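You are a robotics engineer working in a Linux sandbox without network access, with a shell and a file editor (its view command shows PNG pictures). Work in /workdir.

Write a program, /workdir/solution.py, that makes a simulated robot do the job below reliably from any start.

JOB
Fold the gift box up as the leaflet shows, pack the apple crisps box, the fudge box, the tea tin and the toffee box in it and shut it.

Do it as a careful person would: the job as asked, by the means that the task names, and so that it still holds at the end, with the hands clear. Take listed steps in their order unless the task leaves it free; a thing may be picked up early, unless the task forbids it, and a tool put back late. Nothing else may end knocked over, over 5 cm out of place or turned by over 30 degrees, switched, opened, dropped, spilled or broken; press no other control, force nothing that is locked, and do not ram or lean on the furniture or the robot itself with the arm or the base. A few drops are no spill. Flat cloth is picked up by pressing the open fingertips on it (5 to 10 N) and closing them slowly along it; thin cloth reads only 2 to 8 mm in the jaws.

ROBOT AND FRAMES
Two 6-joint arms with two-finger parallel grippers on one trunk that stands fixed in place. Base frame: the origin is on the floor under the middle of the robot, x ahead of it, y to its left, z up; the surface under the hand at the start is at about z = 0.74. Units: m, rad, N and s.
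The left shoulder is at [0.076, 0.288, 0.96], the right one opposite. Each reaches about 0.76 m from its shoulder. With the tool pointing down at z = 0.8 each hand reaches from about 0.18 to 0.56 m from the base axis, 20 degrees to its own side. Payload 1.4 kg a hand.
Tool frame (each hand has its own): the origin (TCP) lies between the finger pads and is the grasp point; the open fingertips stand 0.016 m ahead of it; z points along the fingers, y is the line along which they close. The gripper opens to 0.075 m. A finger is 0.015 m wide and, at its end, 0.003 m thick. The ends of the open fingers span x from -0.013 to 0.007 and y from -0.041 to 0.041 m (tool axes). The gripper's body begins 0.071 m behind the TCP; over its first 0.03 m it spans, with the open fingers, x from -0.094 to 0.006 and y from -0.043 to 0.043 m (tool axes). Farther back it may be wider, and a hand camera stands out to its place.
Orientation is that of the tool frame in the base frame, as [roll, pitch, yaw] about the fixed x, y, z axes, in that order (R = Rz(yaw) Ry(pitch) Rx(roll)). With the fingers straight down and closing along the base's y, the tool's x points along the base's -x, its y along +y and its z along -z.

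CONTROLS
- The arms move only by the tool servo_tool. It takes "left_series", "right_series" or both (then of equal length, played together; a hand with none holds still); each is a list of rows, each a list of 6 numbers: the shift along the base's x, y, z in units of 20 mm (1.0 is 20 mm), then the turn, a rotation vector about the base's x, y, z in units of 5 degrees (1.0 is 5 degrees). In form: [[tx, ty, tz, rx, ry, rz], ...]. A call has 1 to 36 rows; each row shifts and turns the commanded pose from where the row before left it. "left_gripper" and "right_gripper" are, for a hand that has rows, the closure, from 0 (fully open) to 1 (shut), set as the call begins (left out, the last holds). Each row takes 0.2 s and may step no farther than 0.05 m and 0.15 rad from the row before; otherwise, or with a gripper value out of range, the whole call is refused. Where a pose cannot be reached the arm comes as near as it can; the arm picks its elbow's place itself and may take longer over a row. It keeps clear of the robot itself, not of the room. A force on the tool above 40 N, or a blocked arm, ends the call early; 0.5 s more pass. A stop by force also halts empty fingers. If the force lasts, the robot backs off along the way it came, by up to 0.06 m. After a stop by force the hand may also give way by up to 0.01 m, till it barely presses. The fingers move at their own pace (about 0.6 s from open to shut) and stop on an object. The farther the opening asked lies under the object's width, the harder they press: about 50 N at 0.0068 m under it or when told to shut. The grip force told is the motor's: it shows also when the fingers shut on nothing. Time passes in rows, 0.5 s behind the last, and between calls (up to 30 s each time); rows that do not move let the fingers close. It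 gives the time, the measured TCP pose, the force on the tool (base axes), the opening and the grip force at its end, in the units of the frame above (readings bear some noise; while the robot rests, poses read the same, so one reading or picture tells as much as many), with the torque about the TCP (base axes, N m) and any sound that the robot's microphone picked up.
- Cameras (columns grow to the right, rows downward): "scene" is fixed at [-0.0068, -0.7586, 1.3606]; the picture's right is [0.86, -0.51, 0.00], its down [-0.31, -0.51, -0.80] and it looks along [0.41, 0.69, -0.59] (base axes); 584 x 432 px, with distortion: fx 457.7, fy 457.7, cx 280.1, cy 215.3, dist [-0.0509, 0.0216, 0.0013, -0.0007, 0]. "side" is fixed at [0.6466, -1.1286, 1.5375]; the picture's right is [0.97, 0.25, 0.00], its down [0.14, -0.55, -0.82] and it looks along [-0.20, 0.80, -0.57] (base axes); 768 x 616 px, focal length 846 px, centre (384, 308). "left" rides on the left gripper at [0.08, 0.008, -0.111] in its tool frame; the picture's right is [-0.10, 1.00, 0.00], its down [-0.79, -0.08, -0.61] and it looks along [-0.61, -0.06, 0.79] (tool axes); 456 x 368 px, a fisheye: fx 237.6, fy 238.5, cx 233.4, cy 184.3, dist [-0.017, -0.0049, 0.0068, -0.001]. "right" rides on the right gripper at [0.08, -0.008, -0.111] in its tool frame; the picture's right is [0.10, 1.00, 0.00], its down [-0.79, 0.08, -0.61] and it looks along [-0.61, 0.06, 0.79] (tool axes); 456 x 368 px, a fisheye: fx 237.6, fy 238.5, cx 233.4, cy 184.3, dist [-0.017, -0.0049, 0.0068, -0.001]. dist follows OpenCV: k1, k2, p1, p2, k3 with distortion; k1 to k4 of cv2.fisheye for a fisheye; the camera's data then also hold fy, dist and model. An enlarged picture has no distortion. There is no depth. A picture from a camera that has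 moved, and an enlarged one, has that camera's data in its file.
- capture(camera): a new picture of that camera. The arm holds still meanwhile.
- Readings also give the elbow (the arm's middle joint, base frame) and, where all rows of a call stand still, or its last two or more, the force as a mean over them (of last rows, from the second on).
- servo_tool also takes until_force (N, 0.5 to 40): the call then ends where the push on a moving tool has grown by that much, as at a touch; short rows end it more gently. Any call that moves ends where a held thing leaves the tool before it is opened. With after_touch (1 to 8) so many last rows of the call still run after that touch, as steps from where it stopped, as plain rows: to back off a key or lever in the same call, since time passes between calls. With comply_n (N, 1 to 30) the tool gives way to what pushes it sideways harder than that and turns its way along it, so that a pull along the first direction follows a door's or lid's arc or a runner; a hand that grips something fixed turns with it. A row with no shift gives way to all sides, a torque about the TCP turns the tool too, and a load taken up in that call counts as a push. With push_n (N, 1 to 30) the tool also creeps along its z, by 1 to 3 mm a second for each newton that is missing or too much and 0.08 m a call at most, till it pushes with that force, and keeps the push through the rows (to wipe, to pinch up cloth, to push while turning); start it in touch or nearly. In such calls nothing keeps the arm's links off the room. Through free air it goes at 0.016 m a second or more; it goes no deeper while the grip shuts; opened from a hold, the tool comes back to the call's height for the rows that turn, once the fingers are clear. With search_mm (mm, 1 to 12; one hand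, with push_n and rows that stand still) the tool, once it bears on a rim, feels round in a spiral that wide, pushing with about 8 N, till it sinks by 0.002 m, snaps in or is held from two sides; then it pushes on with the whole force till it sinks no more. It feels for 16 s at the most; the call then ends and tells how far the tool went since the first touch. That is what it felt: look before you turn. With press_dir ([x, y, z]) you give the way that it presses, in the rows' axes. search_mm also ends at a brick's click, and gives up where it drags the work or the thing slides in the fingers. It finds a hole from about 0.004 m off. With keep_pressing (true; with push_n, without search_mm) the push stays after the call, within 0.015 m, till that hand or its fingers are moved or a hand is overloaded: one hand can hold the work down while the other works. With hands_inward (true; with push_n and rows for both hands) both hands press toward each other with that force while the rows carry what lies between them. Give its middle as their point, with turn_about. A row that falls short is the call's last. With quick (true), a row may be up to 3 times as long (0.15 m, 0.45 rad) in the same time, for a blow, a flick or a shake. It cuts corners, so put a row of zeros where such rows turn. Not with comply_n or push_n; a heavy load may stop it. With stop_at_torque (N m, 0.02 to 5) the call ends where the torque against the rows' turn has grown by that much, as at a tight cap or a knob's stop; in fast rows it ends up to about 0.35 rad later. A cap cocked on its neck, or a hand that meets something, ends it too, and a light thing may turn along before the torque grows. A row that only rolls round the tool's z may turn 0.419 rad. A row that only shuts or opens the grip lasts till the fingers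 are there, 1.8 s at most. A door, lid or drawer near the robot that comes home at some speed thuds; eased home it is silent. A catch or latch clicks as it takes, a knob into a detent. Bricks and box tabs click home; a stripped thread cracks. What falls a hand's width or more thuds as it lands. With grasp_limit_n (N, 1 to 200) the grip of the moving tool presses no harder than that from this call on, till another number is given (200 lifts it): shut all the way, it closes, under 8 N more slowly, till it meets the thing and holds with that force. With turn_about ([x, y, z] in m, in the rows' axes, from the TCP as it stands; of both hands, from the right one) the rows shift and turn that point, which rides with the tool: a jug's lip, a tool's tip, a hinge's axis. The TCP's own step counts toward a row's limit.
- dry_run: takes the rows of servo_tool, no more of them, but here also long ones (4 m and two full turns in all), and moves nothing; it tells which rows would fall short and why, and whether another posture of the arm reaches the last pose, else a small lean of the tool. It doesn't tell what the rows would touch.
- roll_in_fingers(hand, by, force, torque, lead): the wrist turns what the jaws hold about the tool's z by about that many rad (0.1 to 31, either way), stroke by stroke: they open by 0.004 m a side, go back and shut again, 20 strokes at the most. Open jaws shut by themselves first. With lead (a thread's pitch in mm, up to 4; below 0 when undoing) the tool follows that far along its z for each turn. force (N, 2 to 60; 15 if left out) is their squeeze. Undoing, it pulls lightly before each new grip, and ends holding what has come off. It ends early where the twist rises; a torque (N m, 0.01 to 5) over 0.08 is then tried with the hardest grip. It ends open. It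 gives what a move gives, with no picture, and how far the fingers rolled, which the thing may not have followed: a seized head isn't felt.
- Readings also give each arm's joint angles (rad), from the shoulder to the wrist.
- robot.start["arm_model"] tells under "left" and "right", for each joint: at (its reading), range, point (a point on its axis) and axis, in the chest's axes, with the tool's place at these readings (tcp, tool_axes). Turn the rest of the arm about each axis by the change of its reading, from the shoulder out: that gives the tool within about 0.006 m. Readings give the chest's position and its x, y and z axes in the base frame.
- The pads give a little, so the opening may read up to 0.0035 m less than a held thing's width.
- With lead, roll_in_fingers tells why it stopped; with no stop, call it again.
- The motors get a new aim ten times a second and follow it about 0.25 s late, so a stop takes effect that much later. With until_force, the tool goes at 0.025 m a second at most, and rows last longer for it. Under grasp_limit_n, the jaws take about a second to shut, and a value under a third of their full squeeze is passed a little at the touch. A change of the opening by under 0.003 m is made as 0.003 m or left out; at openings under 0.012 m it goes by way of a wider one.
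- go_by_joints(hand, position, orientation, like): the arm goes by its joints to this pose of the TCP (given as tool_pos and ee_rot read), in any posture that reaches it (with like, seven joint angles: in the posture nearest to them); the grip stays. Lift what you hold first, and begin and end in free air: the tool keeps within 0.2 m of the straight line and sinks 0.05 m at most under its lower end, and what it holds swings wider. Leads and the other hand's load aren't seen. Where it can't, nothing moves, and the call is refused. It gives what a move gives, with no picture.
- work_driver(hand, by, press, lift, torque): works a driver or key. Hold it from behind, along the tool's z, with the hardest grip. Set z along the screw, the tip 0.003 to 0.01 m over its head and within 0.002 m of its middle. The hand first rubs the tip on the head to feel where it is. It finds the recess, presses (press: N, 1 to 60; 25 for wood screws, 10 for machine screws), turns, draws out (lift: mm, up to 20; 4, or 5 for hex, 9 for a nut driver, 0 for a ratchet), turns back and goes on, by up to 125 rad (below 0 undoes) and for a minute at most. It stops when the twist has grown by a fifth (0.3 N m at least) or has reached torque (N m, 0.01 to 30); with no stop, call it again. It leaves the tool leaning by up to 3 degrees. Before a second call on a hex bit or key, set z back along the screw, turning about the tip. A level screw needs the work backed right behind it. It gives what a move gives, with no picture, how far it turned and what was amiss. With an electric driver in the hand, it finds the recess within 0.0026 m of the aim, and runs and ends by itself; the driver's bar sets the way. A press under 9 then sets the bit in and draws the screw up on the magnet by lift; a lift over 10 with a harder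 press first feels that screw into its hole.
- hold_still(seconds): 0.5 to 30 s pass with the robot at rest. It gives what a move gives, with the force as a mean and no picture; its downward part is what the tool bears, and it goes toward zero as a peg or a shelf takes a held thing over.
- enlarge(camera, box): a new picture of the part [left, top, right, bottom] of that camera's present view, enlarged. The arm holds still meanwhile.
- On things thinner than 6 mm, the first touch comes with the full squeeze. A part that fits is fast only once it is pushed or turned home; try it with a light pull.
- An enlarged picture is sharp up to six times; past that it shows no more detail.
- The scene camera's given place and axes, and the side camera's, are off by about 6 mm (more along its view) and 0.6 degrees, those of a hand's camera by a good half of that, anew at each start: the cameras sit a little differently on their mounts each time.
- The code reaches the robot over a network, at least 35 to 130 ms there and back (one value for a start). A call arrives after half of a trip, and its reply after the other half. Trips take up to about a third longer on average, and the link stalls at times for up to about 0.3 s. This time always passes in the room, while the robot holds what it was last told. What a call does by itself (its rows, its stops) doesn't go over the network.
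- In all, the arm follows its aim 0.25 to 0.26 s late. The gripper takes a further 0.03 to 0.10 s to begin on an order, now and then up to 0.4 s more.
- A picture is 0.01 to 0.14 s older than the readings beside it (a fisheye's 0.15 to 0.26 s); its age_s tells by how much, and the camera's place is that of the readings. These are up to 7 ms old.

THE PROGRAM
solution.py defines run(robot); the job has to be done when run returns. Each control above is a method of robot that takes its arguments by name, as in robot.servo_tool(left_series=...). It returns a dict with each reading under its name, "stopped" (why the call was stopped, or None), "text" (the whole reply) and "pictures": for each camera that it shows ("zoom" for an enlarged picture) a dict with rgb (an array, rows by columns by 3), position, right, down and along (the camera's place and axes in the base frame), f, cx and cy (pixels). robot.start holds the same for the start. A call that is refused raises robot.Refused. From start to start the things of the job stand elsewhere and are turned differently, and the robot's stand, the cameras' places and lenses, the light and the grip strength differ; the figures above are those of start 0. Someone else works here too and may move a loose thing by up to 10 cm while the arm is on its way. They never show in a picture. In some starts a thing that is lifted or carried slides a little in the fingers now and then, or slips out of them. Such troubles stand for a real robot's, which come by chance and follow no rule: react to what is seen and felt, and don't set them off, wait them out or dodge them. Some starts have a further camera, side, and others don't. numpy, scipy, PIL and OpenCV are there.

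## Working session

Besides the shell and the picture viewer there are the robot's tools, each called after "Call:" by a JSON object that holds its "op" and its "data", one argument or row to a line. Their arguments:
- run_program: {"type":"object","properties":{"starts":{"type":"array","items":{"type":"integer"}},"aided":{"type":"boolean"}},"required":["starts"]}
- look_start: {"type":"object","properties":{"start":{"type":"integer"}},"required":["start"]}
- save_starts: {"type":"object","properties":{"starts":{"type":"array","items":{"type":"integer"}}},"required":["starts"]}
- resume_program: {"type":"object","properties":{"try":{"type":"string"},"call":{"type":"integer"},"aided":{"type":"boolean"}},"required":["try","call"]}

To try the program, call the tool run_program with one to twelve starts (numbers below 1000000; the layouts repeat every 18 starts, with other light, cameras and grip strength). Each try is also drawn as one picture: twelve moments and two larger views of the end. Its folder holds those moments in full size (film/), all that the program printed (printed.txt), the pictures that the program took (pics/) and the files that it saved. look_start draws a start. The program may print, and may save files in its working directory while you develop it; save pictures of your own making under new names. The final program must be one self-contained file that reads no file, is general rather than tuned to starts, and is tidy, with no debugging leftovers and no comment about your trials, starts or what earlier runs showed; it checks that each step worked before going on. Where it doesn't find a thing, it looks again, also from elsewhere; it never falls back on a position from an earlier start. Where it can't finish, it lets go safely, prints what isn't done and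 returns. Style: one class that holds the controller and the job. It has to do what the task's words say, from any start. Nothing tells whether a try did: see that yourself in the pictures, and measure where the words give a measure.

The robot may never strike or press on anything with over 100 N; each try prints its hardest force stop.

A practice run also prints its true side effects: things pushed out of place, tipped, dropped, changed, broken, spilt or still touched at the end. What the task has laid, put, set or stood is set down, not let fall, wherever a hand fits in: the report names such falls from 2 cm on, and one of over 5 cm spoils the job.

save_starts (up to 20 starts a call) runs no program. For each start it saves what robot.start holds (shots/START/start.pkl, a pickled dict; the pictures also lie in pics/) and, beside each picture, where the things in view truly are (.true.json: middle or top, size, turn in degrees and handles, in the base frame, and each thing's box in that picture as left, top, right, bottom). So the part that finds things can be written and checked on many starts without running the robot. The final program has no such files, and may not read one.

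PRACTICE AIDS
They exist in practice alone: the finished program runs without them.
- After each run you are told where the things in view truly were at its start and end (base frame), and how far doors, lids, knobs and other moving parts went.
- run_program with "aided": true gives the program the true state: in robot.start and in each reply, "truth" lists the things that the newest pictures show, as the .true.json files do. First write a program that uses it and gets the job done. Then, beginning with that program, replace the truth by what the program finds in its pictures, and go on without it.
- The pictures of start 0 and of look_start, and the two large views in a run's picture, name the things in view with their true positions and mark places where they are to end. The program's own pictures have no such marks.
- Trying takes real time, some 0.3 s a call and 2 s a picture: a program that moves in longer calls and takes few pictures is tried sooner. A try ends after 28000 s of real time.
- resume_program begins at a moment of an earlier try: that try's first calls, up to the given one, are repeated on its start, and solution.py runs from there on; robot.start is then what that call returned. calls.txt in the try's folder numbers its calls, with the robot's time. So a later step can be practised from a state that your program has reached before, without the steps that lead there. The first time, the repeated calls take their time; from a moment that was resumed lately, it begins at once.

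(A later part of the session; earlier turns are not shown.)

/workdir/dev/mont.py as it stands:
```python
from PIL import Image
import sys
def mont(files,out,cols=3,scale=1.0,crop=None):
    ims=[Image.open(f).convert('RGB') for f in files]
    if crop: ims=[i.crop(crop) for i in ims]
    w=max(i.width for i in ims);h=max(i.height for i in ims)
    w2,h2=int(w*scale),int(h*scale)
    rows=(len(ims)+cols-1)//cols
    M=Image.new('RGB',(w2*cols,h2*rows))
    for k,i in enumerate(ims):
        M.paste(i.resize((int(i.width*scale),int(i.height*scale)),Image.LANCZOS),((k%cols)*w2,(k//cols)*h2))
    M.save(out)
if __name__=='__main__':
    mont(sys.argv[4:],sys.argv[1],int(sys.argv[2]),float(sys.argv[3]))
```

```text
The box is folded, packed and shut.

start 60: the program ran to its end; ended at 1138 s after 624 calls; force stops 0; side effects: none; picture: runs/113_start60/film.png
truly, at the start (base frame, m): gift box middle [0.388, -0.132, 0.741], turned -64.0 degrees; apple crisps box middle [0.586, 0.159, 0.755], turned 161.0 degrees; gift box inside top [0.392, -0.13, 0.743], turned -64.0 degrees; fudge box middle [0.328, 0.277, 0.753], turned -89.0 degrees; tea tin middle [0.637, -0.442, 0.756], turned -158.0 degrees; toffee box middle [0.356, -0.412, 0.752], turned -166.0 degrees; gift box front wall middle [0.305, -0.172, 0.741], turned to 0.0 degrees (shut 90.0, open 0.0); gift box right front ear middle [0.361, -0.286, 0.741], turned to -0.0 degrees (shut 90.0, open 0.0); gift box right outer wall middle [0.447, -0.253, 0.741], turned to 0.0 degrees (shut 90.0, open 0.0); gift box right wall top middle [0.462, -0.284, 0.741], turned to 0.0 degrees (shut 90.0, open 0.0); gift box left front ear middle [0.25, -0.057, 0.741], turned to -0.0 degrees (shut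 90.0, open 0.0); gift box right inner wall middle [0.477, -0.315, 0.741], turned to 0.0 degrees (shut 90.0, open 0.0); gift box back wall middle [0.472, -0.091, 0.741], turned to -0.0 degrees (shut 90.0, open 0.0); gift box right back ear middle [0.526, -0.206, 0.741], turned to 0.0 degrees (shut 90.0, open 0.0); gift box left outer wall middle [0.329, -0.01, 0.741], turned to 0.0 degrees (shut 90.0, open 0.0); gift box left wall top middle [0.314, 0.021, 0.741], turned to 0.0 degrees (shut 90.0, open 0.0)
truly, at the end (base frame, m): gift box middle [0.445, 0.001, 0.741], turned -89.0 degrees; apple crisps box middle [0.482, 0.048, 0.758], turned 91.0 degrees; gift box inside top [0.449, 0.001, 0.743], turned -89.0 degrees; fudge box middle [0.483, -0.03, 0.756], turned 91.0 degrees; tea tin middle [0.43, -0.039, 0.759], turned 89.0 degrees; toffee box middle [0.428, 0.034, 0.755], turned -90.0 degrees; gift box left wall top middle [0.444, 0.101, 0.804], turned to 93.3 degrees (shut 90.0, open 0.0); gift box right wall top middle [0.446, -0.1, 0.804], turned to 90.8 degrees (shut 90.0, open 0.0); gift box right front ear middle [0.412, -0.1, 0.772], turned to 89.5 degrees (shut 90.0, open 0.0); gift box left front ear middle [0.409, 0.1, 0.772], turned to 89.5 degrees (shut 90.0, open 0.0); gift box left outer wall middle [0.444, 0.104, 0.773], turned to 89.6 degrees (shut 90.0, open 0.0); gift box right outer wall middle [0.446, -0.103, 0.773], turned to 89.6 degrees (shut 90.0, open 0.0); gift box left inner wall middle [0.444, 0.097, 0.773], turned to 86.0 degrees (shut 90.0, open 0.0); gift box left lid wing middle [0.444, 0.093, 0.779], turned to 89.0 degrees (shut 90.0, open 0.0); gift box right inner wall middle [0.446, -0.096, 0.773], turned to 88.5 degrees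 (shut 90.0, open 0.0); gift box right lid wing middle [0.446, -0.092, 0.779], turned to 89.0 degrees (shut 90.0, open 0.0)
truly, parts that move: gift box front wall turns from 90 (shut) to 0 (open) degrees: 0 at the start, 0 to 161.4 on the way, 89.2 at the end; gift box right front ear turns from 90 (shut) to 0 (open) degrees: -0 at the start, -78.8 to 172 on the way, 89.5 at the end; gift box right outer wall turns from 90 (shut) to 0 (open) degrees: 0 at the start, 0 to 90.4 on the way, 89.6 at the end; gift box right wall top turns from 90 (shut) to 0 (open) degrees: 0 at the start, 0 to 98.9 on the way, 90.8 at the end; gift box left front ear turns from 90 (shut) to 0 (open) degrees: -0 at the start, -78.8 to 172 on the way, 89.5 at the end; gift box right inner wall turns from 90 (shut) to 0 (open) degrees: 0 at the start, -0.4 to 108.6 on the way, 88.5 at the end; gift box back wall turns from 90 (shut) to 0 (open) degrees: -0 at the start, -0.2 to 92.2 on the way, 91.2 at the end; gift box right back ear turns from 90 (shut) to 0 (open) degrees: 0 at the start, 0 to 172 on the way, 89.6 at the end
The box is folded, packed and shut.

start 61: the program ran to its end; ended at 1031 s after 585 calls; force stops 0; side effects: none; picture: runs/113_start61/film.png
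truly, at the start (base frame, m): gift box middle [0.268, 0.026, 0.741], turned -79.0 degrees; apple crisps box middle [0.315, 0.444, 0.755], turned -6.0 degrees; gift box inside top [0.272, 0.027, 0.743], turned -79.0 degrees; fudge box middle [0.404, 0.326, 0.753], turned 176.0 degrees; tea tin middle [0.305, -0.29, 0.756], turned -17.0 degrees; toffee box middle [0.45, -0.153, 0.752], turned 37.0 degrees; gift box left back ear middle [0.334, 0.168, 0.741], turned to 0.0 degrees (shut 90.0, open 0.0); gift box left lid wing middle [0.428, 0.174, 0.741], turned to 0.0 degrees (shut 90.0, open 0.0); gift box left wall top middle [0.235, 0.193, 0.741], turned to 0.0 degrees (shut 90.0, open 0.0); gift box left outer wall middle [0.242, 0.158, 0.741], turned to 0.0 degrees (shut 90.0, open 0.0); gift box left inner wall middle [0.229, 0.226, 0.741], turned to 0.0 degrees (shut 90.0, open 0.0); gift box back wall middle [0.359, 0.044, 0.741], turned to -0.0 degrees (shut 90.0, open 0.0); gift box right outer wall middle [0.293, -0.107, 0.741], turned to 0.0 degrees (shut 90.0, open 0.0); gift box lid middle [0.449, 0.061, 0.741], turned to -0.0 degrees (shut 90.0, open 0.0); gift box right front ear middle [0.202, -0.117, 0.741], turned to -0.0 degrees (shut 90.0, open 0.0); gift box right wall top middle [0.3, -0.141, 0.741], turned to 0.0 degrees (shut 90.0, open 0.0)
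truly, at the end (base frame, m): gift box middle [0.452, 0.002, 0.741], turned -89.0 degrees; apple crisps box middle [0.488, 0.047, 0.758], turned -89.0 degrees; gift box inside top [0.456, 0.002, 0.743], turned -89.0 degrees; fudge box middle [0.49, -0.031, 0.756], turned 90.0 degrees; tea tin middle [0.436, -0.041, 0.759], turned 93.0 degrees; toffee box middle [0.433, 0.035, 0.755], turned 90.0 degrees; gift box left wall top middle [0.45, 0.102, 0.805], turned to 89.7 degrees (shut 90.0, open 0.0); gift box right wall top middle [0.454, -0.098, 0.804], turned to 91.2 degrees (shut 90.0, open 0.0); gift box right front ear middle [0.42, -0.099, 0.772], turned to 89.5 degrees (shut 90.0, open 0.0); gift box left front ear middle [0.415, 0.101, 0.772], turned to 89.5 degrees (shut 90.0, open 0.0); gift box left outer wall middle [0.45, 0.105, 0.773], turned to 89.6 degrees (shut 90.0, open 0.0); gift box right outer wall middle [0.454, -0.102, 0.773], turned to 89.6 degrees (shut 90.0, open 0.0); gift box left inner wall middle [0.45, 0.098, 0.774], turned to 89.7 degrees (shut 90.0, open 0.0); gift box left lid wing middle [0.45, 0.094, 0.779], turned to 89.0 degrees (shut 90.0, open 0.0); gift box right inner wall middle [0.454, -0.094, 0.773], turned to 88.1 degrees (shut 90.0, open 0.0); gift box right lid wing middle [0.454, -0.09, 0.779], turned to 89.0 degrees (shut 90.0, open 0.0)
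truly, parts that move: gift box left back ear turns from 90 (shut) to 0 (open) degrees: 0 at the start, 0 to 172 on the way, 89.6 at the end; gift box left lid wing turns from 90 (shut) to 0 (open) degrees: 0 at the start, -4.8 to 94 on the way, 89 at the end; gift box left wall top turns from 90 (shut) to 0 (open) degrees: 0 at the start, 0 to 92 on the way, 89.7 at the end; gift box left outer wall turns from 90 (shut) to 0 (open) degrees: 0 at the start, 0 to 90.4 on the way, 89.6 at the end; gift box left inner wall turns from 90 (shut) to 0 (open) degrees: 0 at the start, -1.4 to 110.5 on the way, 89.7 at the end; gift box back wall turns from 90 (shut) to 0 (open) degrees: -0 at the start, -0.1 to 92.2 on the way, 91.2 at the end; gift box right outer wall turns from 90 (shut) to 0 (open) degrees: 0 at the start, 0 to 90.4 on the way, 89.6 at the end; gift box lid turns from 90 (shut) to 0 (open) degrees: -0 at the start, -3.3 to 91 on the way, 91 at the end
The box is folded, packed and shut.

start 62: the program ran to its end; ended at 1091 s after 597 calls; force stops 0; side effects: none; picture: runs/113_start62/film.png
truly, at the start (base frame, m): gift box middle [0.264, -0.057, 0.741], turned -76.0 degrees; apple crisps box middle [0.253, 0.288, 0.755], turned -28.0 degrees; gift box inside top [0.268, -0.056, 0.743], turned -76.0 degrees; fudge box middle [0.452, 0.18, 0.753], turned -159.0 degrees; tea tin middle [0.533, -0.337, 0.756], turned 16.0 degrees; toffee box middle [0.487, -0.254, 0.752], turned -153.0 degrees; gift box left back ear middle [0.321, 0.09, 0.741], turned to 0.0 degrees (shut 90.0, open 0.0); gift box left lid wing middle [0.415, 0.101, 0.741], turned to 0.0 degrees (shut 90.0, open 0.0); gift box left outer wall middle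 [0.23, 0.074, 0.741], turned to 0.0 degrees (shut 90.0, open 0.0); gift box left wall top middle [0.222, 0.108, 0.741], turned to 0.0 degrees (shut 90.0, open 0.0); gift box left inner wall middle [0.213, 0.141, 0.741], turned to 0.0 degrees (shut 90.0, open 0.0); gift box back wall middle [0.354, -0.033, 0.741], turned to -0.0 degrees (shut 90.0, open 0.0); gift box lid middle [0.443, -0.011, 0.741], turned to -0.0 degrees (shut 90.0, open 0.0); gift box right inner wall middle [0.315, -0.254, 0.741], turned to 0.0 degrees (shut 90.0, open 0.0); gift box right wall top middle [0.306, -0.221, 0.741], turned to 0.0 degrees (shut 90.0, open 0.0); gift box right outer wall middle [0.298, -0.187, 0.741], turned to 0.0 degrees (shut 90.0, open 0.0)
truly, at the end (base frame, m): gift box middle [0.433, -0.007, 0.741], turned -92.0 degrees; apple crisps box middle [0.471, 0.034, 0.758], turned -92.0 degrees; gift box inside top [0.437, -0.007, 0.743], turned -92.0 degrees; fudge box middle [0.466, -0.04, 0.756], turned 89.0 degrees; tea tin middle [0.413, -0.049, 0.759], turned 86.0 degrees; toffee box middle [0.417, 0.029, 0.755], turned -92.0 degrees; gift box right wall top middle [0.43, -0.107, 0.804], turned to 91.2 degrees (shut 90.0, open 0.0); gift box right front ear middle [0.396, -0.106, 0.772], turned to 89.5 degrees (shut 90.0, open 0.0); gift box left wall top middle [0.436, 0.093, 0.804], turned to 90.8 degrees (shut 90.0, open 0.0); gift box right outer wall middle [0.43, -0.111, 0.773], turned to 89.6 degrees (shut 90.0, open 0.0); gift box right inner wall middle [0.43, -0.103, 0.773], turned to 88.1 degrees (shut 90.0, open 0.0); gift box right lid wing middle [0.431, -0.099, 0.779], turned to 89.0 degrees (shut 90.0, open 0.0); gift box left outer wall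 middle [0.436, 0.096, 0.773], turned to 89.6 degrees (shut 90.0, open 0.0); gift box left inner wall middle [0.436, 0.089, 0.773], turned to 88.5 degrees (shut 90.0, open 0.0); gift box left lid wing middle [0.436, 0.085, 0.779], turned to 89.0 degrees (shut 90.0, open 0.0); gift box right back ear middle [0.464, -0.108, 0.771], turned to 89.6 degrees (shut 90.0, open 0.0)
truly, parts that move: gift box left back ear turns from 90 (shut) to 0 (open) degrees: 0 at the start, 0 to 172 on the way, 89.6 at the end; gift box left lid wing turns from 90 (shut) to 0 (open) degrees: 0 at the start, -4.8 to 94.7 on the way, 89 at the end; gift box left outer wall turns from 90 (shut) to 0 (open) degrees: 0 at the start, 0 to 90.2 on the way, 89.6 at the end; gift box left wall top turns from 90 (shut) to 0 (open) degrees: 0 at the start, 0 to 100.4 on the way, 90.8 at the end; gift box left inner wall turns from 90 (shut) to 0 (open) degrees: 0 at the start, -1.3 to 110.6 on the way, 88.5 at the end; gift box back wall turns from 90 (shut) to 0 (open) degrees: -0 at the start, -0 to 92.2 on the way, 91.2 at the end; gift box lid turns from 90 (shut) to 0 (open) degrees: -0 at the start, -5 to 91 on the way, 91 at the end; gift box right inner wall turns from 90 (shut) to 0 (open) degrees: 0 at the start, -1.6 to 109.8 on the way, 88.1 at the end
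The box is folded, packed and shut.

start 63: the program ran to its end; ended at 1165 s after 633 calls; force stops 0; side effects: none; picture: runs/113_start63/film.png
truly, at the start (base frame, m): gift box middle [0.441, -0.057, 0.741], turned -70.0 degrees; apple crisps box middle [0.585, 0.253, 0.755], turned 116.0 degrees; gift box inside top [0.444, -0.055, 0.743], turned -70.0 degrees; fudge box middle [0.693, 0.158, 0.753], turned -20.0 degrees; tea tin middle [0.704, -0.42, 0.756], turned 141.0 degrees; toffee box middle [0.549, -0.362, 0.752], turned 40.0 degrees; gift box left inner wall middle [0.37, 0.135, 0.741], turned to 0.0 degrees (shut 90.0, open 0.0); gift box right front ear middle [0.399, -0.208, 0.741], turned to -0.0 degrees (shut 90.0, open 0.0); gift box left wall top middle [0.382, 0.103, 0.741], turned to 0.0 degrees (shut 90.0, open 0.0)
truly, at the end (base frame, m): gift box middle [0.437, -0.008, 0.741], turned -91.0 degrees; apple crisps box middle [0.475, 0.037, 0.758], turned -91.0 degrees; gift box inside top [0.441, -0.008, 0.743], turned -91.0 degrees; fudge box middle [0.473, -0.042, 0.756], turned -90.0 degrees; tea tin middle [0.418, -0.047, 0.759], turned 88.0 degrees; toffee box middle [0.42, 0.028, 0.755], turned 89.0 degrees; gift box right wall top middle [0.435, -0.108, 0.805], turned to 89.8 degrees (shut 90.0, open 0.0); gift box right front ear middle [0.401, -0.107, 0.772], turned to 89.5 degrees (shut 90.0, open 0.0); gift box left wall top middle [0.439, 0.092, 0.804], turned to 91.9 degrees (shut 90.0, open 0.0); gift box left front ear middle [0.405, 0.093, 0.772], turned to 89.5 degrees (shut 90.0, open 0.0); gift box right outer wall middle [0.435, -0.111, 0.773], turned to 89.6 degrees (shut 90.0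, open 0.0); gift box right inner wall middle [0.435, -0.104, 0.774], turned to 89.6 degrees (shut 90.0, open 0.0); gift box right lid wing middle [0.436, -0.1, 0.779], turned to 89.0 degrees (shut 90.0, open 0.0); gift box left outer wall middle [0.439, 0.096, 0.773], turned to 89.6 degrees (shut 90.0, open 0.0); gift box left inner wall middle [0.439, 0.088, 0.773], turned to 87.5 degrees (shut 90.0, open 0.0); gift box left lid wing middle [0.439, 0.084, 0.779], turned to 89.0 degrees (shut 90.0, open 0.0)
truly, parts that move: gift box left inner wall turns from 90 (shut) to 0 (open) degrees: 0 at the start, -1.4 to 110.6 on the way, 87.5 at the end; gift box right front ear turns from 90 (shut) to 0 (open) degrees: -0 at the start, -78.9 to 172 on the way, 89.5 at the end; gift box left wall top turns from 90 (shut) to 0 (open) degrees: 0 at the start, 0 to 104.5 on the way, 91.9 at the end; gift box left outer wall turns from 90 (shut) to 0 (open) degrees: 0 at the start, 0 to 90.3 on the way, 89.6 at the end; gift box left back ear turns from 90 (shut) to 0 (open) degrees: 0 at the start, 0 to 172 on the way, 89.6 at the end; gift box left front ear turns from 90 (shut) to 0 (open) degrees: -0 at the start, -78.9 to 172 on the way, 89.5 at the end; gift box left lid wing turns from 90 (shut) to 0 (open) degrees: 0 at the start, -4.3 to 94.6 on the way, 89 at the end; gift box right inner wall turns from 90 (shut) to 0 (open) degrees: 0 at the start, -1.2 to 109.6 on the way, 89.6 at the end
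The box is folded, packed and shut.

start 64: the program ran to its end; ended at 1173 s after 630 calls; force stops 0; side effects: none; picture: runs/113_start64/film.png
truly, at the start (base frame, m): gift box middle [0.45, -0.113, 0.741], turned -89.0 degrees; apple crisps box middle [0.632, 0.336, 0.755], turned 84.0 degrees; gift box inside top [0.454, -0.113, 0.743], turned -89.0 degrees; fudge box middle [0.504, 0.205, 0.753], turned -9.0 degrees; tea tin middle [0.453, -0.414, 0.756], turned 147.0 degrees; toffee box middle [0.737, -0.493, 0.752], turned -46.0 degrees; gift box left front ear middle [0.356, 0.013, 0.741], turned to -0.0 degrees (shut 90.0, open 0.0); gift box left wall top middle [0.448, 0.057, 0.741], turned to 0.0 degrees (shut 90.0, open 0.0); gift box left inner wall middle [0.447, 0.091, 0.741], turned to 0.0 degrees (shut 90.0, open 0.0); gift box left outer wall middle [0.448, 0.022, 0.741], turned to 0.0 degrees (shut 90.0, open 0.0); gift box right front ear middle [0.36, -0.242, 0.741], turned to -0.0 degrees (shut 90.0, open 0.0); gift box front wall middle [0.357, -0.114, 0.741], turned to 0.0 degrees (shut 90.0, open 0.0); gift box right wall top middle [0.452, -0.283, 0.741], turned to 0.0 degrees (shut 90.0, open 0.0); gift box right outer wall middle [0.452, -0.248, 0.741], turned to 0.0 degrees (shut 90.0, open 0.0); gift box right inner wall middle [0.453, -0.317, 0.741], turned to 0.0 degrees (shut 90.0, open 0.0); gift box left back ear middle [0.54, 0.015, 0.741], turned to 0.0 degrees (shut 90.0, open 0.0)
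truly, at the end (base frame, m): gift box middle [0.436, 0.001, 0.741], turned -90.0 degrees; apple crisps box middle [0.471, 0.045, 0.758], turned -89.0 degrees; gift box inside top [0.44, 0.001, 0.743], turned -90.0 degrees; fudge box middle [0.473, -0.035, 0.756], turned 88.0 degrees; tea tin middle [0.419, -0.036, 0.759], turned -98.0 degrees; toffee box middle [0.418, 0.034, 0.755], turned -90.0 degrees; gift box left wall top middle [0.435, 0.101, 0.805], turned to 90.2 degrees (shut 90.0, open 0.0); gift box right wall top middle [0.436, -0.1, 0.805], turned to 89.4 degrees (shut 90.0, open 0.0); gift box left front ear middle [0.401, 0.101, 0.772], turned to 89.5 degrees (shut 90.0, open 0.0); gift box right front ear middle [0.402, -0.1, 0.772], turned to 89.5 degrees (shut 90.0, open 0.0); gift box left outer wall middle [0.435, 0.104, 0.773], turned to 89.6 degrees (shut 90.0, open 0.0); gift box right outer wall middle [0.436, -0.103, 0.773], turned to 89.6 degrees (shut 90.0, open 0.0); gift box left inner wall middle [0.435, 0.097, 0.773], turned to 89.1 degrees (shut 90.0, open 0.0); gift box left lid wing middle [0.436, 0.093, 0.779], turned to 89.0 degrees (shut 90.0, open 0.0); gift box right inner wall middle [0.436, -0.096, 0.774], turned to 90.0 degrees (shut 90.0, open 0.0); gift box right lid wing middle [0.436, -0.092, 0.779], turned to 89.0 degrees (shut 90.0, open 0.0)
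truly, parts that move: gift box left front ear turns from 90 (shut) to 0 (open) degrees: -0 at the start, -78.9 to 172 on the way, 89.5 at the end; gift box left wall top turns from 90 (shut) to 0 (open) degrees: 0 at the start, 0 to 107.8 on the way, 90.2 at the end; gift box left inner wall turns from 90 (shut) to 0 (open) degrees: 0 at the start, -1.7 to 110.5 on the way, 89.1 at the end; gift box left outer wall turns from 90 (shut) to 0 (open) degrees: 0 at the start, 0 to 90.2 on the way, 89.6 at the end; gift box right front ear turns from 90 (shut) to 0 (open) degrees: -0 at the start, -78.9 to 172 on the way, 89.5 at the end; gift box front wall turns from 90 (shut) to 0 (open) degrees: 0 at the start, 0 to 161.5 on the way, 89.2 at the end; gift box right wall top turns from 90 (shut) to 0 (open) degrees: 0 at the start, 0 to 98.3 on the way, 89.4 at the end; gift box right outer wall turns from 90 (shut) to 0 (open) degrees: 0 at the start, 0 to 90.4 on the way, 89.6 at the end
The box is folded, packed and shut.

start 65: the program ran to its end; ended at 1072 s after 590 calls; force stops 0; side effects: none; picture: runs/113_start65/film.png
truly, at the start (base frame, m): gift box middle [0.311, -0.088, 0.741], turned -97.0 degrees; apple crisps box middle [0.386, 0.217, 0.755], turned -125.0 degrees; gift box inside top [0.315, -0.088, 0.743], turned -97.0 degrees; fudge box middle [0.515, 0.294, 0.753], turned -150.0 degrees; tea tin middle [0.402, -0.431, 0.756], turned -115.0 degrees; toffee box middle [0.519, -0.364, 0.752], turned -163.0 degrees; gift box left inner wall middle [0.336, 0.115, 0.741], turned to 0.0 degrees (shut 90.0, open 0.0); gift box left wall top middle [0.332, 0.081, 0.741], turned to 0.0 degrees (shut 90.0, open 0.0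); gift box left outer wall middle [0.327, 0.046, 0.741], turned to 0.0 degrees (shut 90.0, open 0.0); gift box left front ear middle [0.235, 0.05, 0.741], turned to -0.0 degrees (shut 90.0, open 0.0); gift box left back ear middle [0.417, 0.027, 0.741], turned to 0.0 degrees (shut 90.0, open 0.0); gift box right outer wall middle [0.294, -0.222, 0.741], turned to 0.0 degrees (shut 90.0, open 0.0); gift box right back ear middle [0.386, -0.226, 0.741], turned to 0.0 degrees (shut 90.0, open 0.0); gift box right wall top middle [0.289, -0.256, 0.741], turned to 0.0 degrees (shut 90.0, open 0.0); gift box right inner wall middle [0.285, -0.29, 0.741], turned to 0.0 degrees (shut 90.0, open 0.0); gift box right front ear middle [0.204, -0.203, 0.741], turned to -0.0 degrees (shut 90.0, open 0.0)
truly, at the end (base frame, m): gift box middle [0.451, -0.008, 0.741], turned -92.0 degrees; apple crisps box middle [0.489, 0.032, 0.758], turned 88.0 degrees; gift box inside top [0.455, -0.009, 0.743], turned -92.0 degrees; fudge box middle [0.486, -0.05, 0.756], turned 85.0 degrees; tea tin middle [0.432, -0.048, 0.759], turned -93.0 degrees; toffee box middle [0.435, 0.027, 0.755], turned -93.0 degrees; gift box right wall top middle [0.448, -0.109, 0.805], turned to 90.2 degrees (shut 90.0, open 0.0); gift box left wall top middle [0.455, 0.092, 0.804], turned to 91.9 degrees (shut 90.0, open 0.0); gift box right front ear middle [0.413, -0.107, 0.772], turned to 89.5 degrees (shut 90.0, open 0.0); gift box right outer wall middle [0.448, -0.112, 0.773], turned to 89.6 degrees (shut 90.0, open 0.0); gift box left outer wall middle [0.455, 0.095, 0.773], turned to 89.6 degrees (shut 90.0, open 0.0); gift box right inner wall middle [0.448, -0.105, 0.773], turned to 89.2 degrees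 (shut 90.0, open 0.0); gift box right lid wing middle [0.448, -0.101, 0.779], turned to 89.0 degrees (shut 90.0, open 0.0); gift box left inner wall middle [0.455, 0.088, 0.773], turned to 87.4 degrees (shut 90.0, open 0.0); gift box left lid wing middle [0.455, 0.084, 0.779], turned to 89.0 degrees (shut 90.0, open 0.0); gift box right back ear middle [0.481, -0.11, 0.771], turned to 89.6 degrees (shut 90.0, open 0.0)
truly, parts that move: gift box left inner wall turns from 90 (shut) to 0 (open) degrees: 0 at the start, -1.3 to 110.6 on the way, 87.4 at the end; gift box left wall top turns from 90 (shut) to 0 (open) degrees: 0 at the start, 0 to 111.2 on the way, 91.9 at the end; gift box left outer wall turns from 90 (shut) to 0 (open) degrees: 0 at the start, 0 to 90.1 on the way, 89.6 at the end; gift box left front ear turns from 90 (shut) to 0 (open) degrees: -0 at the start, -77.6 to 172 on the way, 89.5 at the end; gift box left back ear turns from 90 (shut) to 0 (open) degrees: 0 at the start, 0 to 172 on the way, 89.6 at the end; gift box right outer wall turns from 90 (shut) to 0 (open) degrees: 0 at the start, 0 to 90.4 on the way, 89.6 at the end; gift box right back ear turns from 90 (shut) to 0 (open) degrees: 0 at the start, 0 to 172 on the way, 89.6 at the end; gift box right wall top turns from 90 (shut) to 0 (open) degrees: 0 at the start, 0 to 98 on the way, 90.2 at the end
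The box is folded, packed and shut.
```

```bash
cd /workdir; cmp solution.py bak/solution_113.py && echo same
F=""; for s in 55 56 58 59 60 61 62 63 64 65; do F="$F $(ls runs/113_start$s/pics/*_right.png | tail -1)"; done; echo $F; python3 dev/mont.py /tmp/end113.png 4 0.85 $F
ls runs/113_start54/pics/*.png | tail -8; ls runs/113_start57/pics/*.png | tail -24; tail -14 runs/113_start54/calls.txt; ls runs/113_start54/film
```

```text
same
runs/113_start55/pics/641_right.png runs/113_start56/pics/692_right.png runs/113_start58/pics/721_right.png runs/113_start59/pics/646_right.png runs/113_start60/pics/680_right.png runs/113_start61/pics/640_right.png runs/113_start62/pics/653_right.png runs/113_start63/pics/689_right.png runs/113_start64/pics/685_right.png runs/113_start65/pics/643_right.png
runs/113_start54/pics/223_right.png
runs/113_start54/pics/233_right.png
runs/113_start54/pics/244_left.png
runs/113_start54/pics/261_left.png
runs/113_start54/pics/267_left.png
runs/113_start54/pics/274_right.png
runs/113_start54/pics/286_right.png
runs/113_start54/pics/298_right.png
runs/113_start57/pics/548_left.png
runs/113_start57/pics/551_left.png
runs/113_start57/pics/558_left.png
runs/113_start57/pics/563_left.png
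runs/113_start57/pics/567_left.png
runs/113_start57/pics/574_left.png
runs/113_start57/pics/579_left.png
runs/113_start57/pics/582_left.png
runs/113_start57/pics/589_left.png
runs/113_start57/pics/594_left.png
runs/113_start57/pics/597_left.png
runs/113_start57/pics/605_left.png
runs/113_start57/pics/610_left.png
runs/113_start57/pics/613_left.png
runs/113_start57/pics/620_left.png
runs/113_start57/pics/625_left.png
runs/113_start57/pics/628_left.png
runs/113_start57/pics/635_left.png
runs/113_start57/pics/640_left.png
runs/113_start57/pics/644_left.png
runs/113_start57/pics/651_left.png
runs/113_start57/pics/656_left.png
runs/113_start57/pics/659_left.png
runs/113_start57/pics/666_left.png
252 501.0 s servo_tool
253 502.0 s servo_tool
254 506.0 s servo_tool
255 510.0 s servo_tool
256 513.2 s servo_tool
257 514.3 s hold_still
258 514.4 s capture
259 520.4 s servo_tool
260 524.5 s servo_tool
261 525.3 s servo_tool
262 526.5 s servo_tool
263 527.9 s servo_tool
264 529.1 s servo_tool
265 530.0 s servo_tool
00_0s.png
01_24s.png
02_51s.png
03_80s.png
04_104s.png
05_140s.png
06_166s.png
07_219s.png
08_278s.png
09_354s.png
10_442s.png
11_530s.png
```

View /tmp/end113.png

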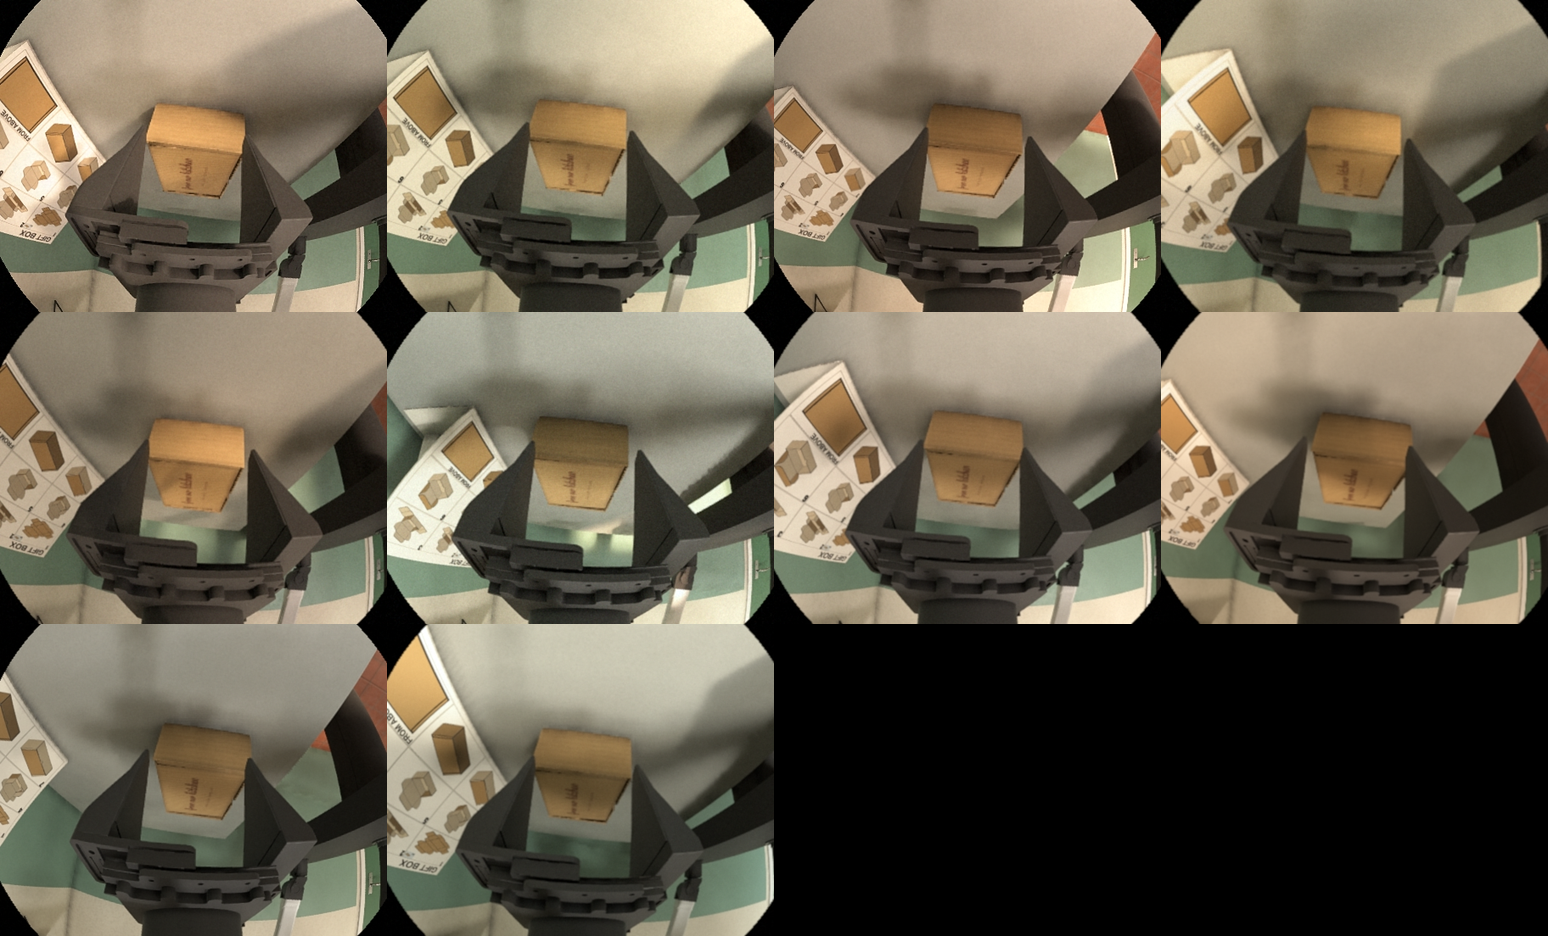

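```bash
cd /workdir && cat src/p5_walls.py
```

```text
    # ---------------------------------------------------------------- holding the box

    def within_reach(self, hand, point, body, back, left=0):
        """The orientation, leant toward the robot by as much as it takes to reach the point."""
        while back > -36 and self.room(hand, self.at(point, tilt(body, back, left)))[12] < 0.05:
            back -= 3
        return tilt(body, back, left)

    def hold(self, hand, point, orientation, force=(0, 0, -15), look=True):
        """Press the shut fingertips on the card."""
        self.approach(hand, backed(self.at(point, orientation), 125), FULL_GAP if look else 0)
        if look:
            self.locate(hand)
        pose = self.at(point, orientation)
        way = [backed(pose, 125), backed(pose, 10), pose, pose]
        self.move(hand, way + [self.loaded(hand, pose, force)] * 3, 0, squeeze=200)

    def unhold(self, hand):
        pose = self.pose(hand)
        self.move(hand, [pose, pose, backed(pose, 110)])

    # ---------------------------------------------------------------- back ears and back wall

    def crease_back_ear(self, hand):
        """Lift a flat ear by the friction of one pad on its edge, get under it and lay it right over."""
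        side, holder = SIDE[hand], OTHER[hand]
        hinge, out = np.array([87, EAR_CREASE * side, 0]), Y * side
        spot = [85, -49 * side, 4]
        self.hold(holder, spot, self.within_reach(holder, spot, 0, -10, -22 * side), look=False)
        tool = self.within_reach(hand, hinge + out * 40, 0, -8, 10 * side)
        pad = fingertip(tool, out, 45)
        self.approach(hand, self.at(hinge + out * 68 + Z * 110, tool, pad), FULL_GAP)
        self.locate(hand)

        def push(angle, radius, inward=0, onward=0, down=0):
            along, across = out * cos(angle) + Z * sin(angle), Z * cos(angle) - out * sin(angle)
            return self.press(hand, hinge + radius * along, turn(X, -side * max(0, angle - 100) / 12) @ tool,
                              onward * across - inward * along - Z * down, pad)

        self.move(hand, [shifted(push(0, 68), Z * 12)] * 2, 45, step=25)
        self.move(hand, [push(2, 68)] + [push(0, 68, down=6)] * 2 + [push(0, 58, down=3)] * 2
                  + [push(0, EAR_LENGTH, force, down=3.5) for force in (1.7, 3.3, 5, 5)])
        self.move(hand, [push(angle, EAR_LENGTH, 4, 1.5) for angle in range(0, 57, 4)], step=6)
        #D self.peek('ear up')
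        self.move(hand, [push(50, 62), push(30, 77), push(3, 71), push(5, EAR_LENGTH)], step=12)
        way = [push(angle, np.interp(angle, [0, 45], [EAR_LENGTH, 42]), 0, 0.5 + angle / 80)
               for angle in range(10, 161, 6)]
        self.move(hand, way + [push(168, 40, 0, 4)] + [push(171, 40, 0, 7)] * 3, step=10)
        #D self.peek('ear over')
        self.move(hand, [shifted(push(angle, 48), self.axes() @ out * 5) for angle in range(165, 60, -12)]
                  + [push(45, 90), push(60, 125)], step=20)
        self.folds['back ear', side] = 90
        self.unhold(holder)
        self.rest(holder)
        #D self.peek('ear free')

    def ear_pose(self, hand, wall, lean, aside=0):
        """The jaws round the hand's own back ear, with the back wall at that angle."""
        u, z = 34 * arc(wall) + 35 * arc(wall + 90)
        return self.at(BACK_CREASE + [u, (EAR_CREASE + aside) * SIDE[hand], z], tilt(0, lean))

    def ear_lean(self, hand, most):
        """The farthest lean toward the lid at which the hand can take its ear, clear of the wing."""
        wall = self.folds.get('back', 0)
        lean = min(most, 42 - 0.85 * wall)
        while lean > -30 and self.room(hand, self.ear_pose(hand, wall, lean)).min() < 0.02:
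            lean -= 3
        return lean

    def take_ear(self, hand, most=24):
        """Pinch the back ear, so that the wall turns as the tool does. Returns whether the ear is in the jaws."""
        pose = self.ear_pose(hand, self.folds.get('back', 0), self.ear_lean(hand, most))
        self.approach(hand, backed(pose, 100), FULL_GAP, height=135)
        self.locate(hand, loose=['back'] if self.folds.get('back') else [])
        wall, lean = self.folds.get('back', 0), self.ear_lean(hand, most)
        pose = self.ear_pose(hand, wall, lean)
        self.move(hand, [backed(pose, 70)] + [backed(pose, 35)] * 2, 46, step=25)
        self.settle(hand, pose)
        if 1.3 < self.grip(hand, 0, rows=4, squeeze=200) < 5:
            self.ears[hand] = wall, lean
            return True
        self.move(hand, [pose, pose, backed(pose, 70)], 46)
        return False

    def swing(self, hand, goal, place=None, press=2):
        """Turn the back wall by the pinched ear, and then slide the box to another place."""
        (start, lean), origin, way = self.ears[hand], self.box, []

        def pose(wall, force):
            held = self.ear_pose(hand, wall, lean + start - wall)
            moment = np.clip(wall / 60, 0, 0.25) - force * (BACK_CREASE - self.local(held[0]))[0] / 1000
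            return self.loaded(hand, held, -Z * force, -Y * moment * (goal >= start and force < 5))

        way += [pose(wall, 2) for wall in np.linspace(start, goal, int(abs(goal - start) / 6) + 2)]
        if place is not None:
            shift = place - origin
            for share in np.linspace(0, 1, int(max(np.linalg.norm(shift[:2]) / 13, abs(shift[2]) / 3)) + 2):
                self.box = origin + shift * share
                way.append(pose(goal, 1))
        self.require(self.move(hand, way + [pose(goal, press)] * 2), 'the back wall did not turn')
        self.ears[hand], self.folds['back'] = (goal, lean + start - goal), goal
        self.require(self.gap(hand) > 1.3, 'the back ear slipped out of the fingers')

    def leave_ear(self, hand, nudge=False):
        """Let go of a back ear; with a nudge inward, so that it does not stand over the side panel's crease."""
        wall, lean = self.ears.pop(hand)
        pose = self.pose(hand)
        self.move(hand, [pose] * 2, step=20)
        self.grip(hand, 26, rows=1)
        if nudge:
            wall, lean = self.folds['back'], lean + wall - self.folds['back']
            pose = self.ear_pose(hand, wall, lean, -6)
            self.move(hand, [self.ear_pose(hand, wall, lean, -19)] * 3 + [pose], step=10)
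        self.move(hand, [shifted(backed(pose, 40), Z * 10), shifted(backed(pose, 80), Z * 40)], step=25)

    def stand_back_ear(self, hand):
        for _ in range(3):
            self.crease_back_ear(hand)
            if self.take_ear(hand, -8):
                return
        raise RuntimeError('a back ear could not be lifted')

    def back_ears(self):
        """Stand both back ears up, and by the first of them pull the blank straight in front of the robot."""
        def strain(hand):
            return max(np.linalg.norm((self.world([87, v * SIDE[hand], 0]) - SHOULDER[who])[:2])
                       for who, v in ((hand, 150), (OTHER[hand], -50)))

        first = min(SIDE, key=strain)
        self.stand_back_ear(first)
        self.swing(first, 0, np.array([self.first_place[0] - 15, 0, 0]), press=1)
        self.leave_ear(first)
        self.locate(first)
        self.rest(first)
        self.stand_back_ear(OTHER[first])
        self.leave_ear(OTHER[first])

    def hand_over(self, hand):
        """Take the back wall by this hand's ear, and free the other hand."""
        self.require(self.take_ear(hand) or self.take_ear(hand), 'a back ear was missed')
        if OTHER[hand] in self.ears:
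            self.leave_ear(OTHER[hand], nudge=self.folds['back'] > 60)

    def raise_wall(self, hand, place, press=2):
        """Bring the back wall upright by its ears, hand over hand. Returns the hand that holds it.

        As the lid rises it clears the leaflet, and the box moves out from the robot to its place."""
        for _ in range(6):
            self.hand_over(hand)
            wall, lean = self.ears[hand]
            top = min(93, wall + lean + 44)
            if wall < 30:
                self.swing(hand, min(top, 36), np.minimum(place, [self.first_place[0] + 105, 0, 0]))
            self.swing(hand, top, place if top > 55 else None, press if top == 93 else 2)
            #D self.peek('stroke')
            if top == 93:
                return hand
            hand = OTHER[hand]
        raise RuntimeError('the back wall could not be raised')

    def back_wall(self):
        """Crease the back wall, so that it stays half up."""
        place = np.array([min(self.first_place[0] + 160, 424), -10, -10])
        hand = 'left' if self.tip('left')[1] < -self.tip('right')[1] else 'right'
        for _ in range(2):
            hand = self.raise_wall(hand, place)
            self.rest(OTHER[hand], height=130)
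            self.swing(hand, 56)
            self.leave_ear(hand)
            self.folds['back'] = 44
            self.locate(hand, loose=['back'])
            if self.folds['back'] > 35:
                return self.rest(hand, height=130)
        raise RuntimeError('the back wall did not stay up')

    # ---------------------------------------------------------------- front wall and front ears

    def crease_front(self):
        """Pin the front wall to the table and tip the rest of the box up by a back ear, so that the crease gives."""
        self.hand_over('left')
        self.hold('right', [-79, -45, 4], tilt(90, -12, -28), (0, 0, -17))
        held = self.pose('left')

        def tipped(angle, force):
            onward = Z * cos(angle) - X * sin(angle)
            return self.loaded('left', self.hinged(held, FRONT_CREASE, -Y, angle), force * onward)

        self.move('left', [tipped(angle, min(angle / 3, 3)) for angle in (*range(0, 61, 5), 60, 60)])
        #D self.peek('tipped'); self.tell('at', 'left')
        self.move('left', [tipped(angle, angle / 15 - 2) for angle in range(55, 29, -5)])
        self.unhold('right')
        self.move('left', [tipped(angle, -1) for angle in (*range(25, -1, -5), 0)])
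        self.leave_ear('left')
        self.folds['front'] = 26

    def overfold(self):
        """While the left hand holds the floor, lay the front wall right over, so that it will stand upright."""
        tool, low = tilt(105, -22, -25), np.clip(self.folds['front'] - 22, 4, 30)

        def push(angle, radius, force=0):
            along, onward = Z * sin(angle) - X * cos(angle), Z * cos(angle) + X * sin(angle)
            return self.press('right', FRONT_CREASE - Y * 66 + radius * along, tool, force * onward,
                              fingertip(tool, -X, 40) + 5 * X)

        self.hold('left', [16, 2, 4], tilt(-55, 9, 35), (-3, 0, -22), look=False)
        self.approach('right', shifted(push(low, 72), Z * 45), 40)
        self.move('right', [push(low, 72)] * 2, step=20)
        self.move('right', [push(angle, np.interp(angle - low, [0, 55], [60, 48]),
                                 np.interp(angle, [15, 40, 120, 136, 168], [0, 3, 4.5, 5, 9]))
                            for angle in np.arange(low, 169, 7)]
                  + [push(176, 48, force) for force in (12, 15, 15, 15)], step=12)
        #D self.peek('overfolded'); self.tell('at', 'right')
        self.move('right', [push(angle, 48, max(0, angle - 95) / 7) for angle in range(170, 69, -10)]
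                  + [shifted(push(65, 50), Z * 45)], step=20)
        self.unhold('left')
        self.folds.update({'front': 85, ('front ear', 1): -38, ('front ear', -1): -38})

    def front_wall(self):
        flat = [{'front': angle, ('front ear', 1): 0, ('front ear', -1): 0} for angle in (0, 30, 60)]
        for _ in range(5):
            if self.folds.get('front', 0) < 18:
                self.crease_front()
                view = self.at([-110, -85, 130], tilt(95, -10, -25))
            else:
                self.overfold()
                view = self.at([-25, -80, 135], tilt(95, 12, -25))
            self.approach('right', view, FULL_GAP, height=110)
            self.locate('right', loose=['front'], maybe=flat)
            if self.folds['front'] > 76:
                self.folds['front'] = min(self.folds['front'], 90)
                return self.rest('right')
        raise RuntimeError('the front wall could not be raised')

    def tuck_front_ear(self, hand):
        """Sweep the ear round with one finger and squeeze it on to the front wall. If it jams, push lower down."""
        side, ear = SIDE[hand], ('front ear', SIDE[hand])

        def push(angle, gap, force=1):
            leans = ([-55, -10, 45, 85], [12, -16, -16, 0]) if low else ([-55, 30], [12, 0])
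            tool = tilt(-90 * side, np.interp(angle, *leans), 22 * side)
            v, u = np.interp(angle, [45, 90, 150], [43 + 4 * low, 43, 37]) * arc(angle)
            z = np.interp(angle, [45, 85], [43 - 13 * low, 43])
            point = [u - 65 - 4 * max(0, cos(angle)), side * (EAR_CREASE + v), z]
            onward = X * cos(angle) - Y * side * sin(angle)
            return self.press(hand, point, tool, force * (angle < 125) * onward, fingertip(tool, X, gap) - 9 * X)

        for low in False, True, False, True, False:
            self.approach(hand, shifted(push(-55, 45, 0), Z * 80), FULL_GAP, height=120)
            self.locate(hand)
            self.move(hand, [shifted(push(-55, 45, 0), Z * 40)] * 2, 45, step=25)
            self.move(hand, [push(-55, 45, 0)] * 2 + [push(angle, 45) for angle in range(-45, 106, 10)])
            self.move(hand, [push(120, 34), push(130, 34)], 34)
            self.move(hand, [push(150, 18), push(178, 3), push(178, 3)], 0, squeeze=200)
            doubled = (1.3 if abs(self.tip(hand)[1]) < 108.5 else 3.4) < self.gap(hand) < 12
            #D self.peek('tucked')
            self.move(hand, [shifted(push(130, 34, 0), Z * lift) for lift in (0, 20, 50)], 34)
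            if doubled:
                self.folds[ear] = 91
                return
        raise RuntimeError('a front ear could not be folded in')

    def front_ears(self):
        """Each hand folds its own front ear in, while the other holds the floor down."""
        for hand in 'right', 'left':
            side = SIDE[OTHER[hand]]
            self.hold(OTHER[hand], [0, 50 * side, 4], tilt(0, -20, 14 * side), (0, 0, -22), look=False)
            self.tuck_front_ear(hand)
            self.unhold(OTHER[hand])
```

```bash
cd /workdir && P=runs/113_start57/pics; python3 dev/mont.py /tmp/f57.png 3 1.0 $P/548_left.png $P/551_left.png $P/558_left.png $P/563_left.png $P/567_left.png $P/574_left.png; python3 dev/mont.py /tmp/f54.png 2 1.0 runs/113_start54/film/11_530s.png runs/113_start54/pics/298_right.png; head -3 runs/113_start54/calls.txt; sed -n '238,265p' runs/113_start54/calls.txt; grep -n "def spot" -A62 src/p2_vision.py; grep -n "def coloured" -A16 src/p2_vision.py
```

```text
1 4.0 s servo_tool
2 4.9 s go_by_joints
3 7.5 s servo_tool
238 464.9 s servo_tool
239 466.7 s servo_tool
240 470.3 s servo_tool
241 472.3 s servo_tool
242 473.3 s servo_tool
243 474.3 s servo_tool
244 475.9 s servo_tool
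245 477.7 s servo_tool
246 478.8 s hold_still
247 478.9 s capture
248 484.1 s servo_tool
249 488.9 s servo_tool
250 491.7 s servo_tool
251 493.1 s servo_tool
252 501.0 s servo_tool
253 502.0 s servo_tool
254 506.0 s servo_tool
255 510.0 s servo_tool
256 513.2 s servo_tool
257 514.3 s hold_still
258 514.4 s capture
259 520.4 s servo_tool
260 524.5 s servo_tool
261 525.3 s servo_tool
262 526.5 s servo_tool
263 527.9 s servo_tool
264 529.1 s servo_tool
265 530.0 s servo_tool
215:    def spot(self, view, name):
216-        """An item's x, y and heading in a picture, and the misfit of its outline as a share of its size."""
217-        size, masks = ITEMS[name][0], [self.coloured(view, name, kind) for kind in ('colour', 'vivid')]
218-        eye, directions = self.eye(view), arc(np.arange(0, 360, 15))
219-        grid = np.mgrid[100:850:10, -700:700:10, 15:16].reshape(3, -1).T
220-        pixels = self.project(view, eye, grid)
221-
222-        def misses(values):
223-            corners = (CUBE * size) @ turn(Z, values[2]).T + [values[0], values[1], 0]
224-            return np.r_[(self.project(view, eye, corners) @ directions).max(axis=0) + values[3] - extent, values[3]]
225-
226-        best = None, np.inf
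227-        contours = [cv2.findContours(mask, cv2.RETR_EXTERNAL, cv2.CHAIN_APPROX_NONE)[0] for mask in masks]
228-        for contour in itertools.chain(*contours):
229-            if cv2.contourArea(cv2.convexHull(contour)) < 40:
230-                continue
231-            extent = (contour[:, 0] @ directions).max(axis=0) + 0.5
232-            distance = np.linalg.norm(pixels - contour[:, 0].mean(axis=0), axis=1)
233-            x, y, _ = grid[distance.argmin()]
234-            if distance.min() > 12 or abs(misses([x, y, 0, 0]).mean()) > 0.7 * extent.mean():
235-                continue
236-            fit = min((least_squares(misses, [x, y, heading, 0], max_nfev=15) for heading in (0, 45, 90, 135)),
237-                      key=lambda trial: trial.cost)
238-            misfit = np.sqrt(np.mean(fit.fun ** 2)) / extent.mean()
239-            if misfit < best[1]:
240-                best = fit.x[:3], misfit
241-        return best
208:    def coloured(view, name, kind='vivid'):
209-        """The pixels that have an item's colour."""
210-        _, (low, high), strong = ITEMS[name]
211-        hue, saturation, _ = np.moveaxis(cv2.cvtColor(view[kind] / 255, cv2.COLOR_RGB2HSV), -1, 0)
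212-        mask = np.uint8(((hue - low) % 360 < high - low) & (saturation > strong) & (view['light'] > 25))
213-        return cv2.morphologyEx(mask, cv2.MORPH_CLOSE, np.ones((3, 3)))
214-
215-    def spot(self, view, name):
216-        """An item's x, y and heading in a picture, and the misfit of its outline as a share of its size."""
217-        size, masks = ITEMS[name][0], [self.coloured(view, name, kind) for kind in ('colour', 'vivid')]
218-        eye, directions = self.eye(view), arc(np.arange(0, 360, 15))
219-        grid = np.mgrid[100:850:10, -700:700:10, 15:16].reshape(3, -1).T
220-        pixels = self.project(view, eye, grid)
221-
222-        def misses(values):
223-            corners = (CUBE * size) @ turn(Z, values[2]).T + [values[0], values[1], 0]
224-            return np.r_[(self.project(view, eye, corners) @ directions).max(axis=0) + values[3] - extent, values[3]]
```

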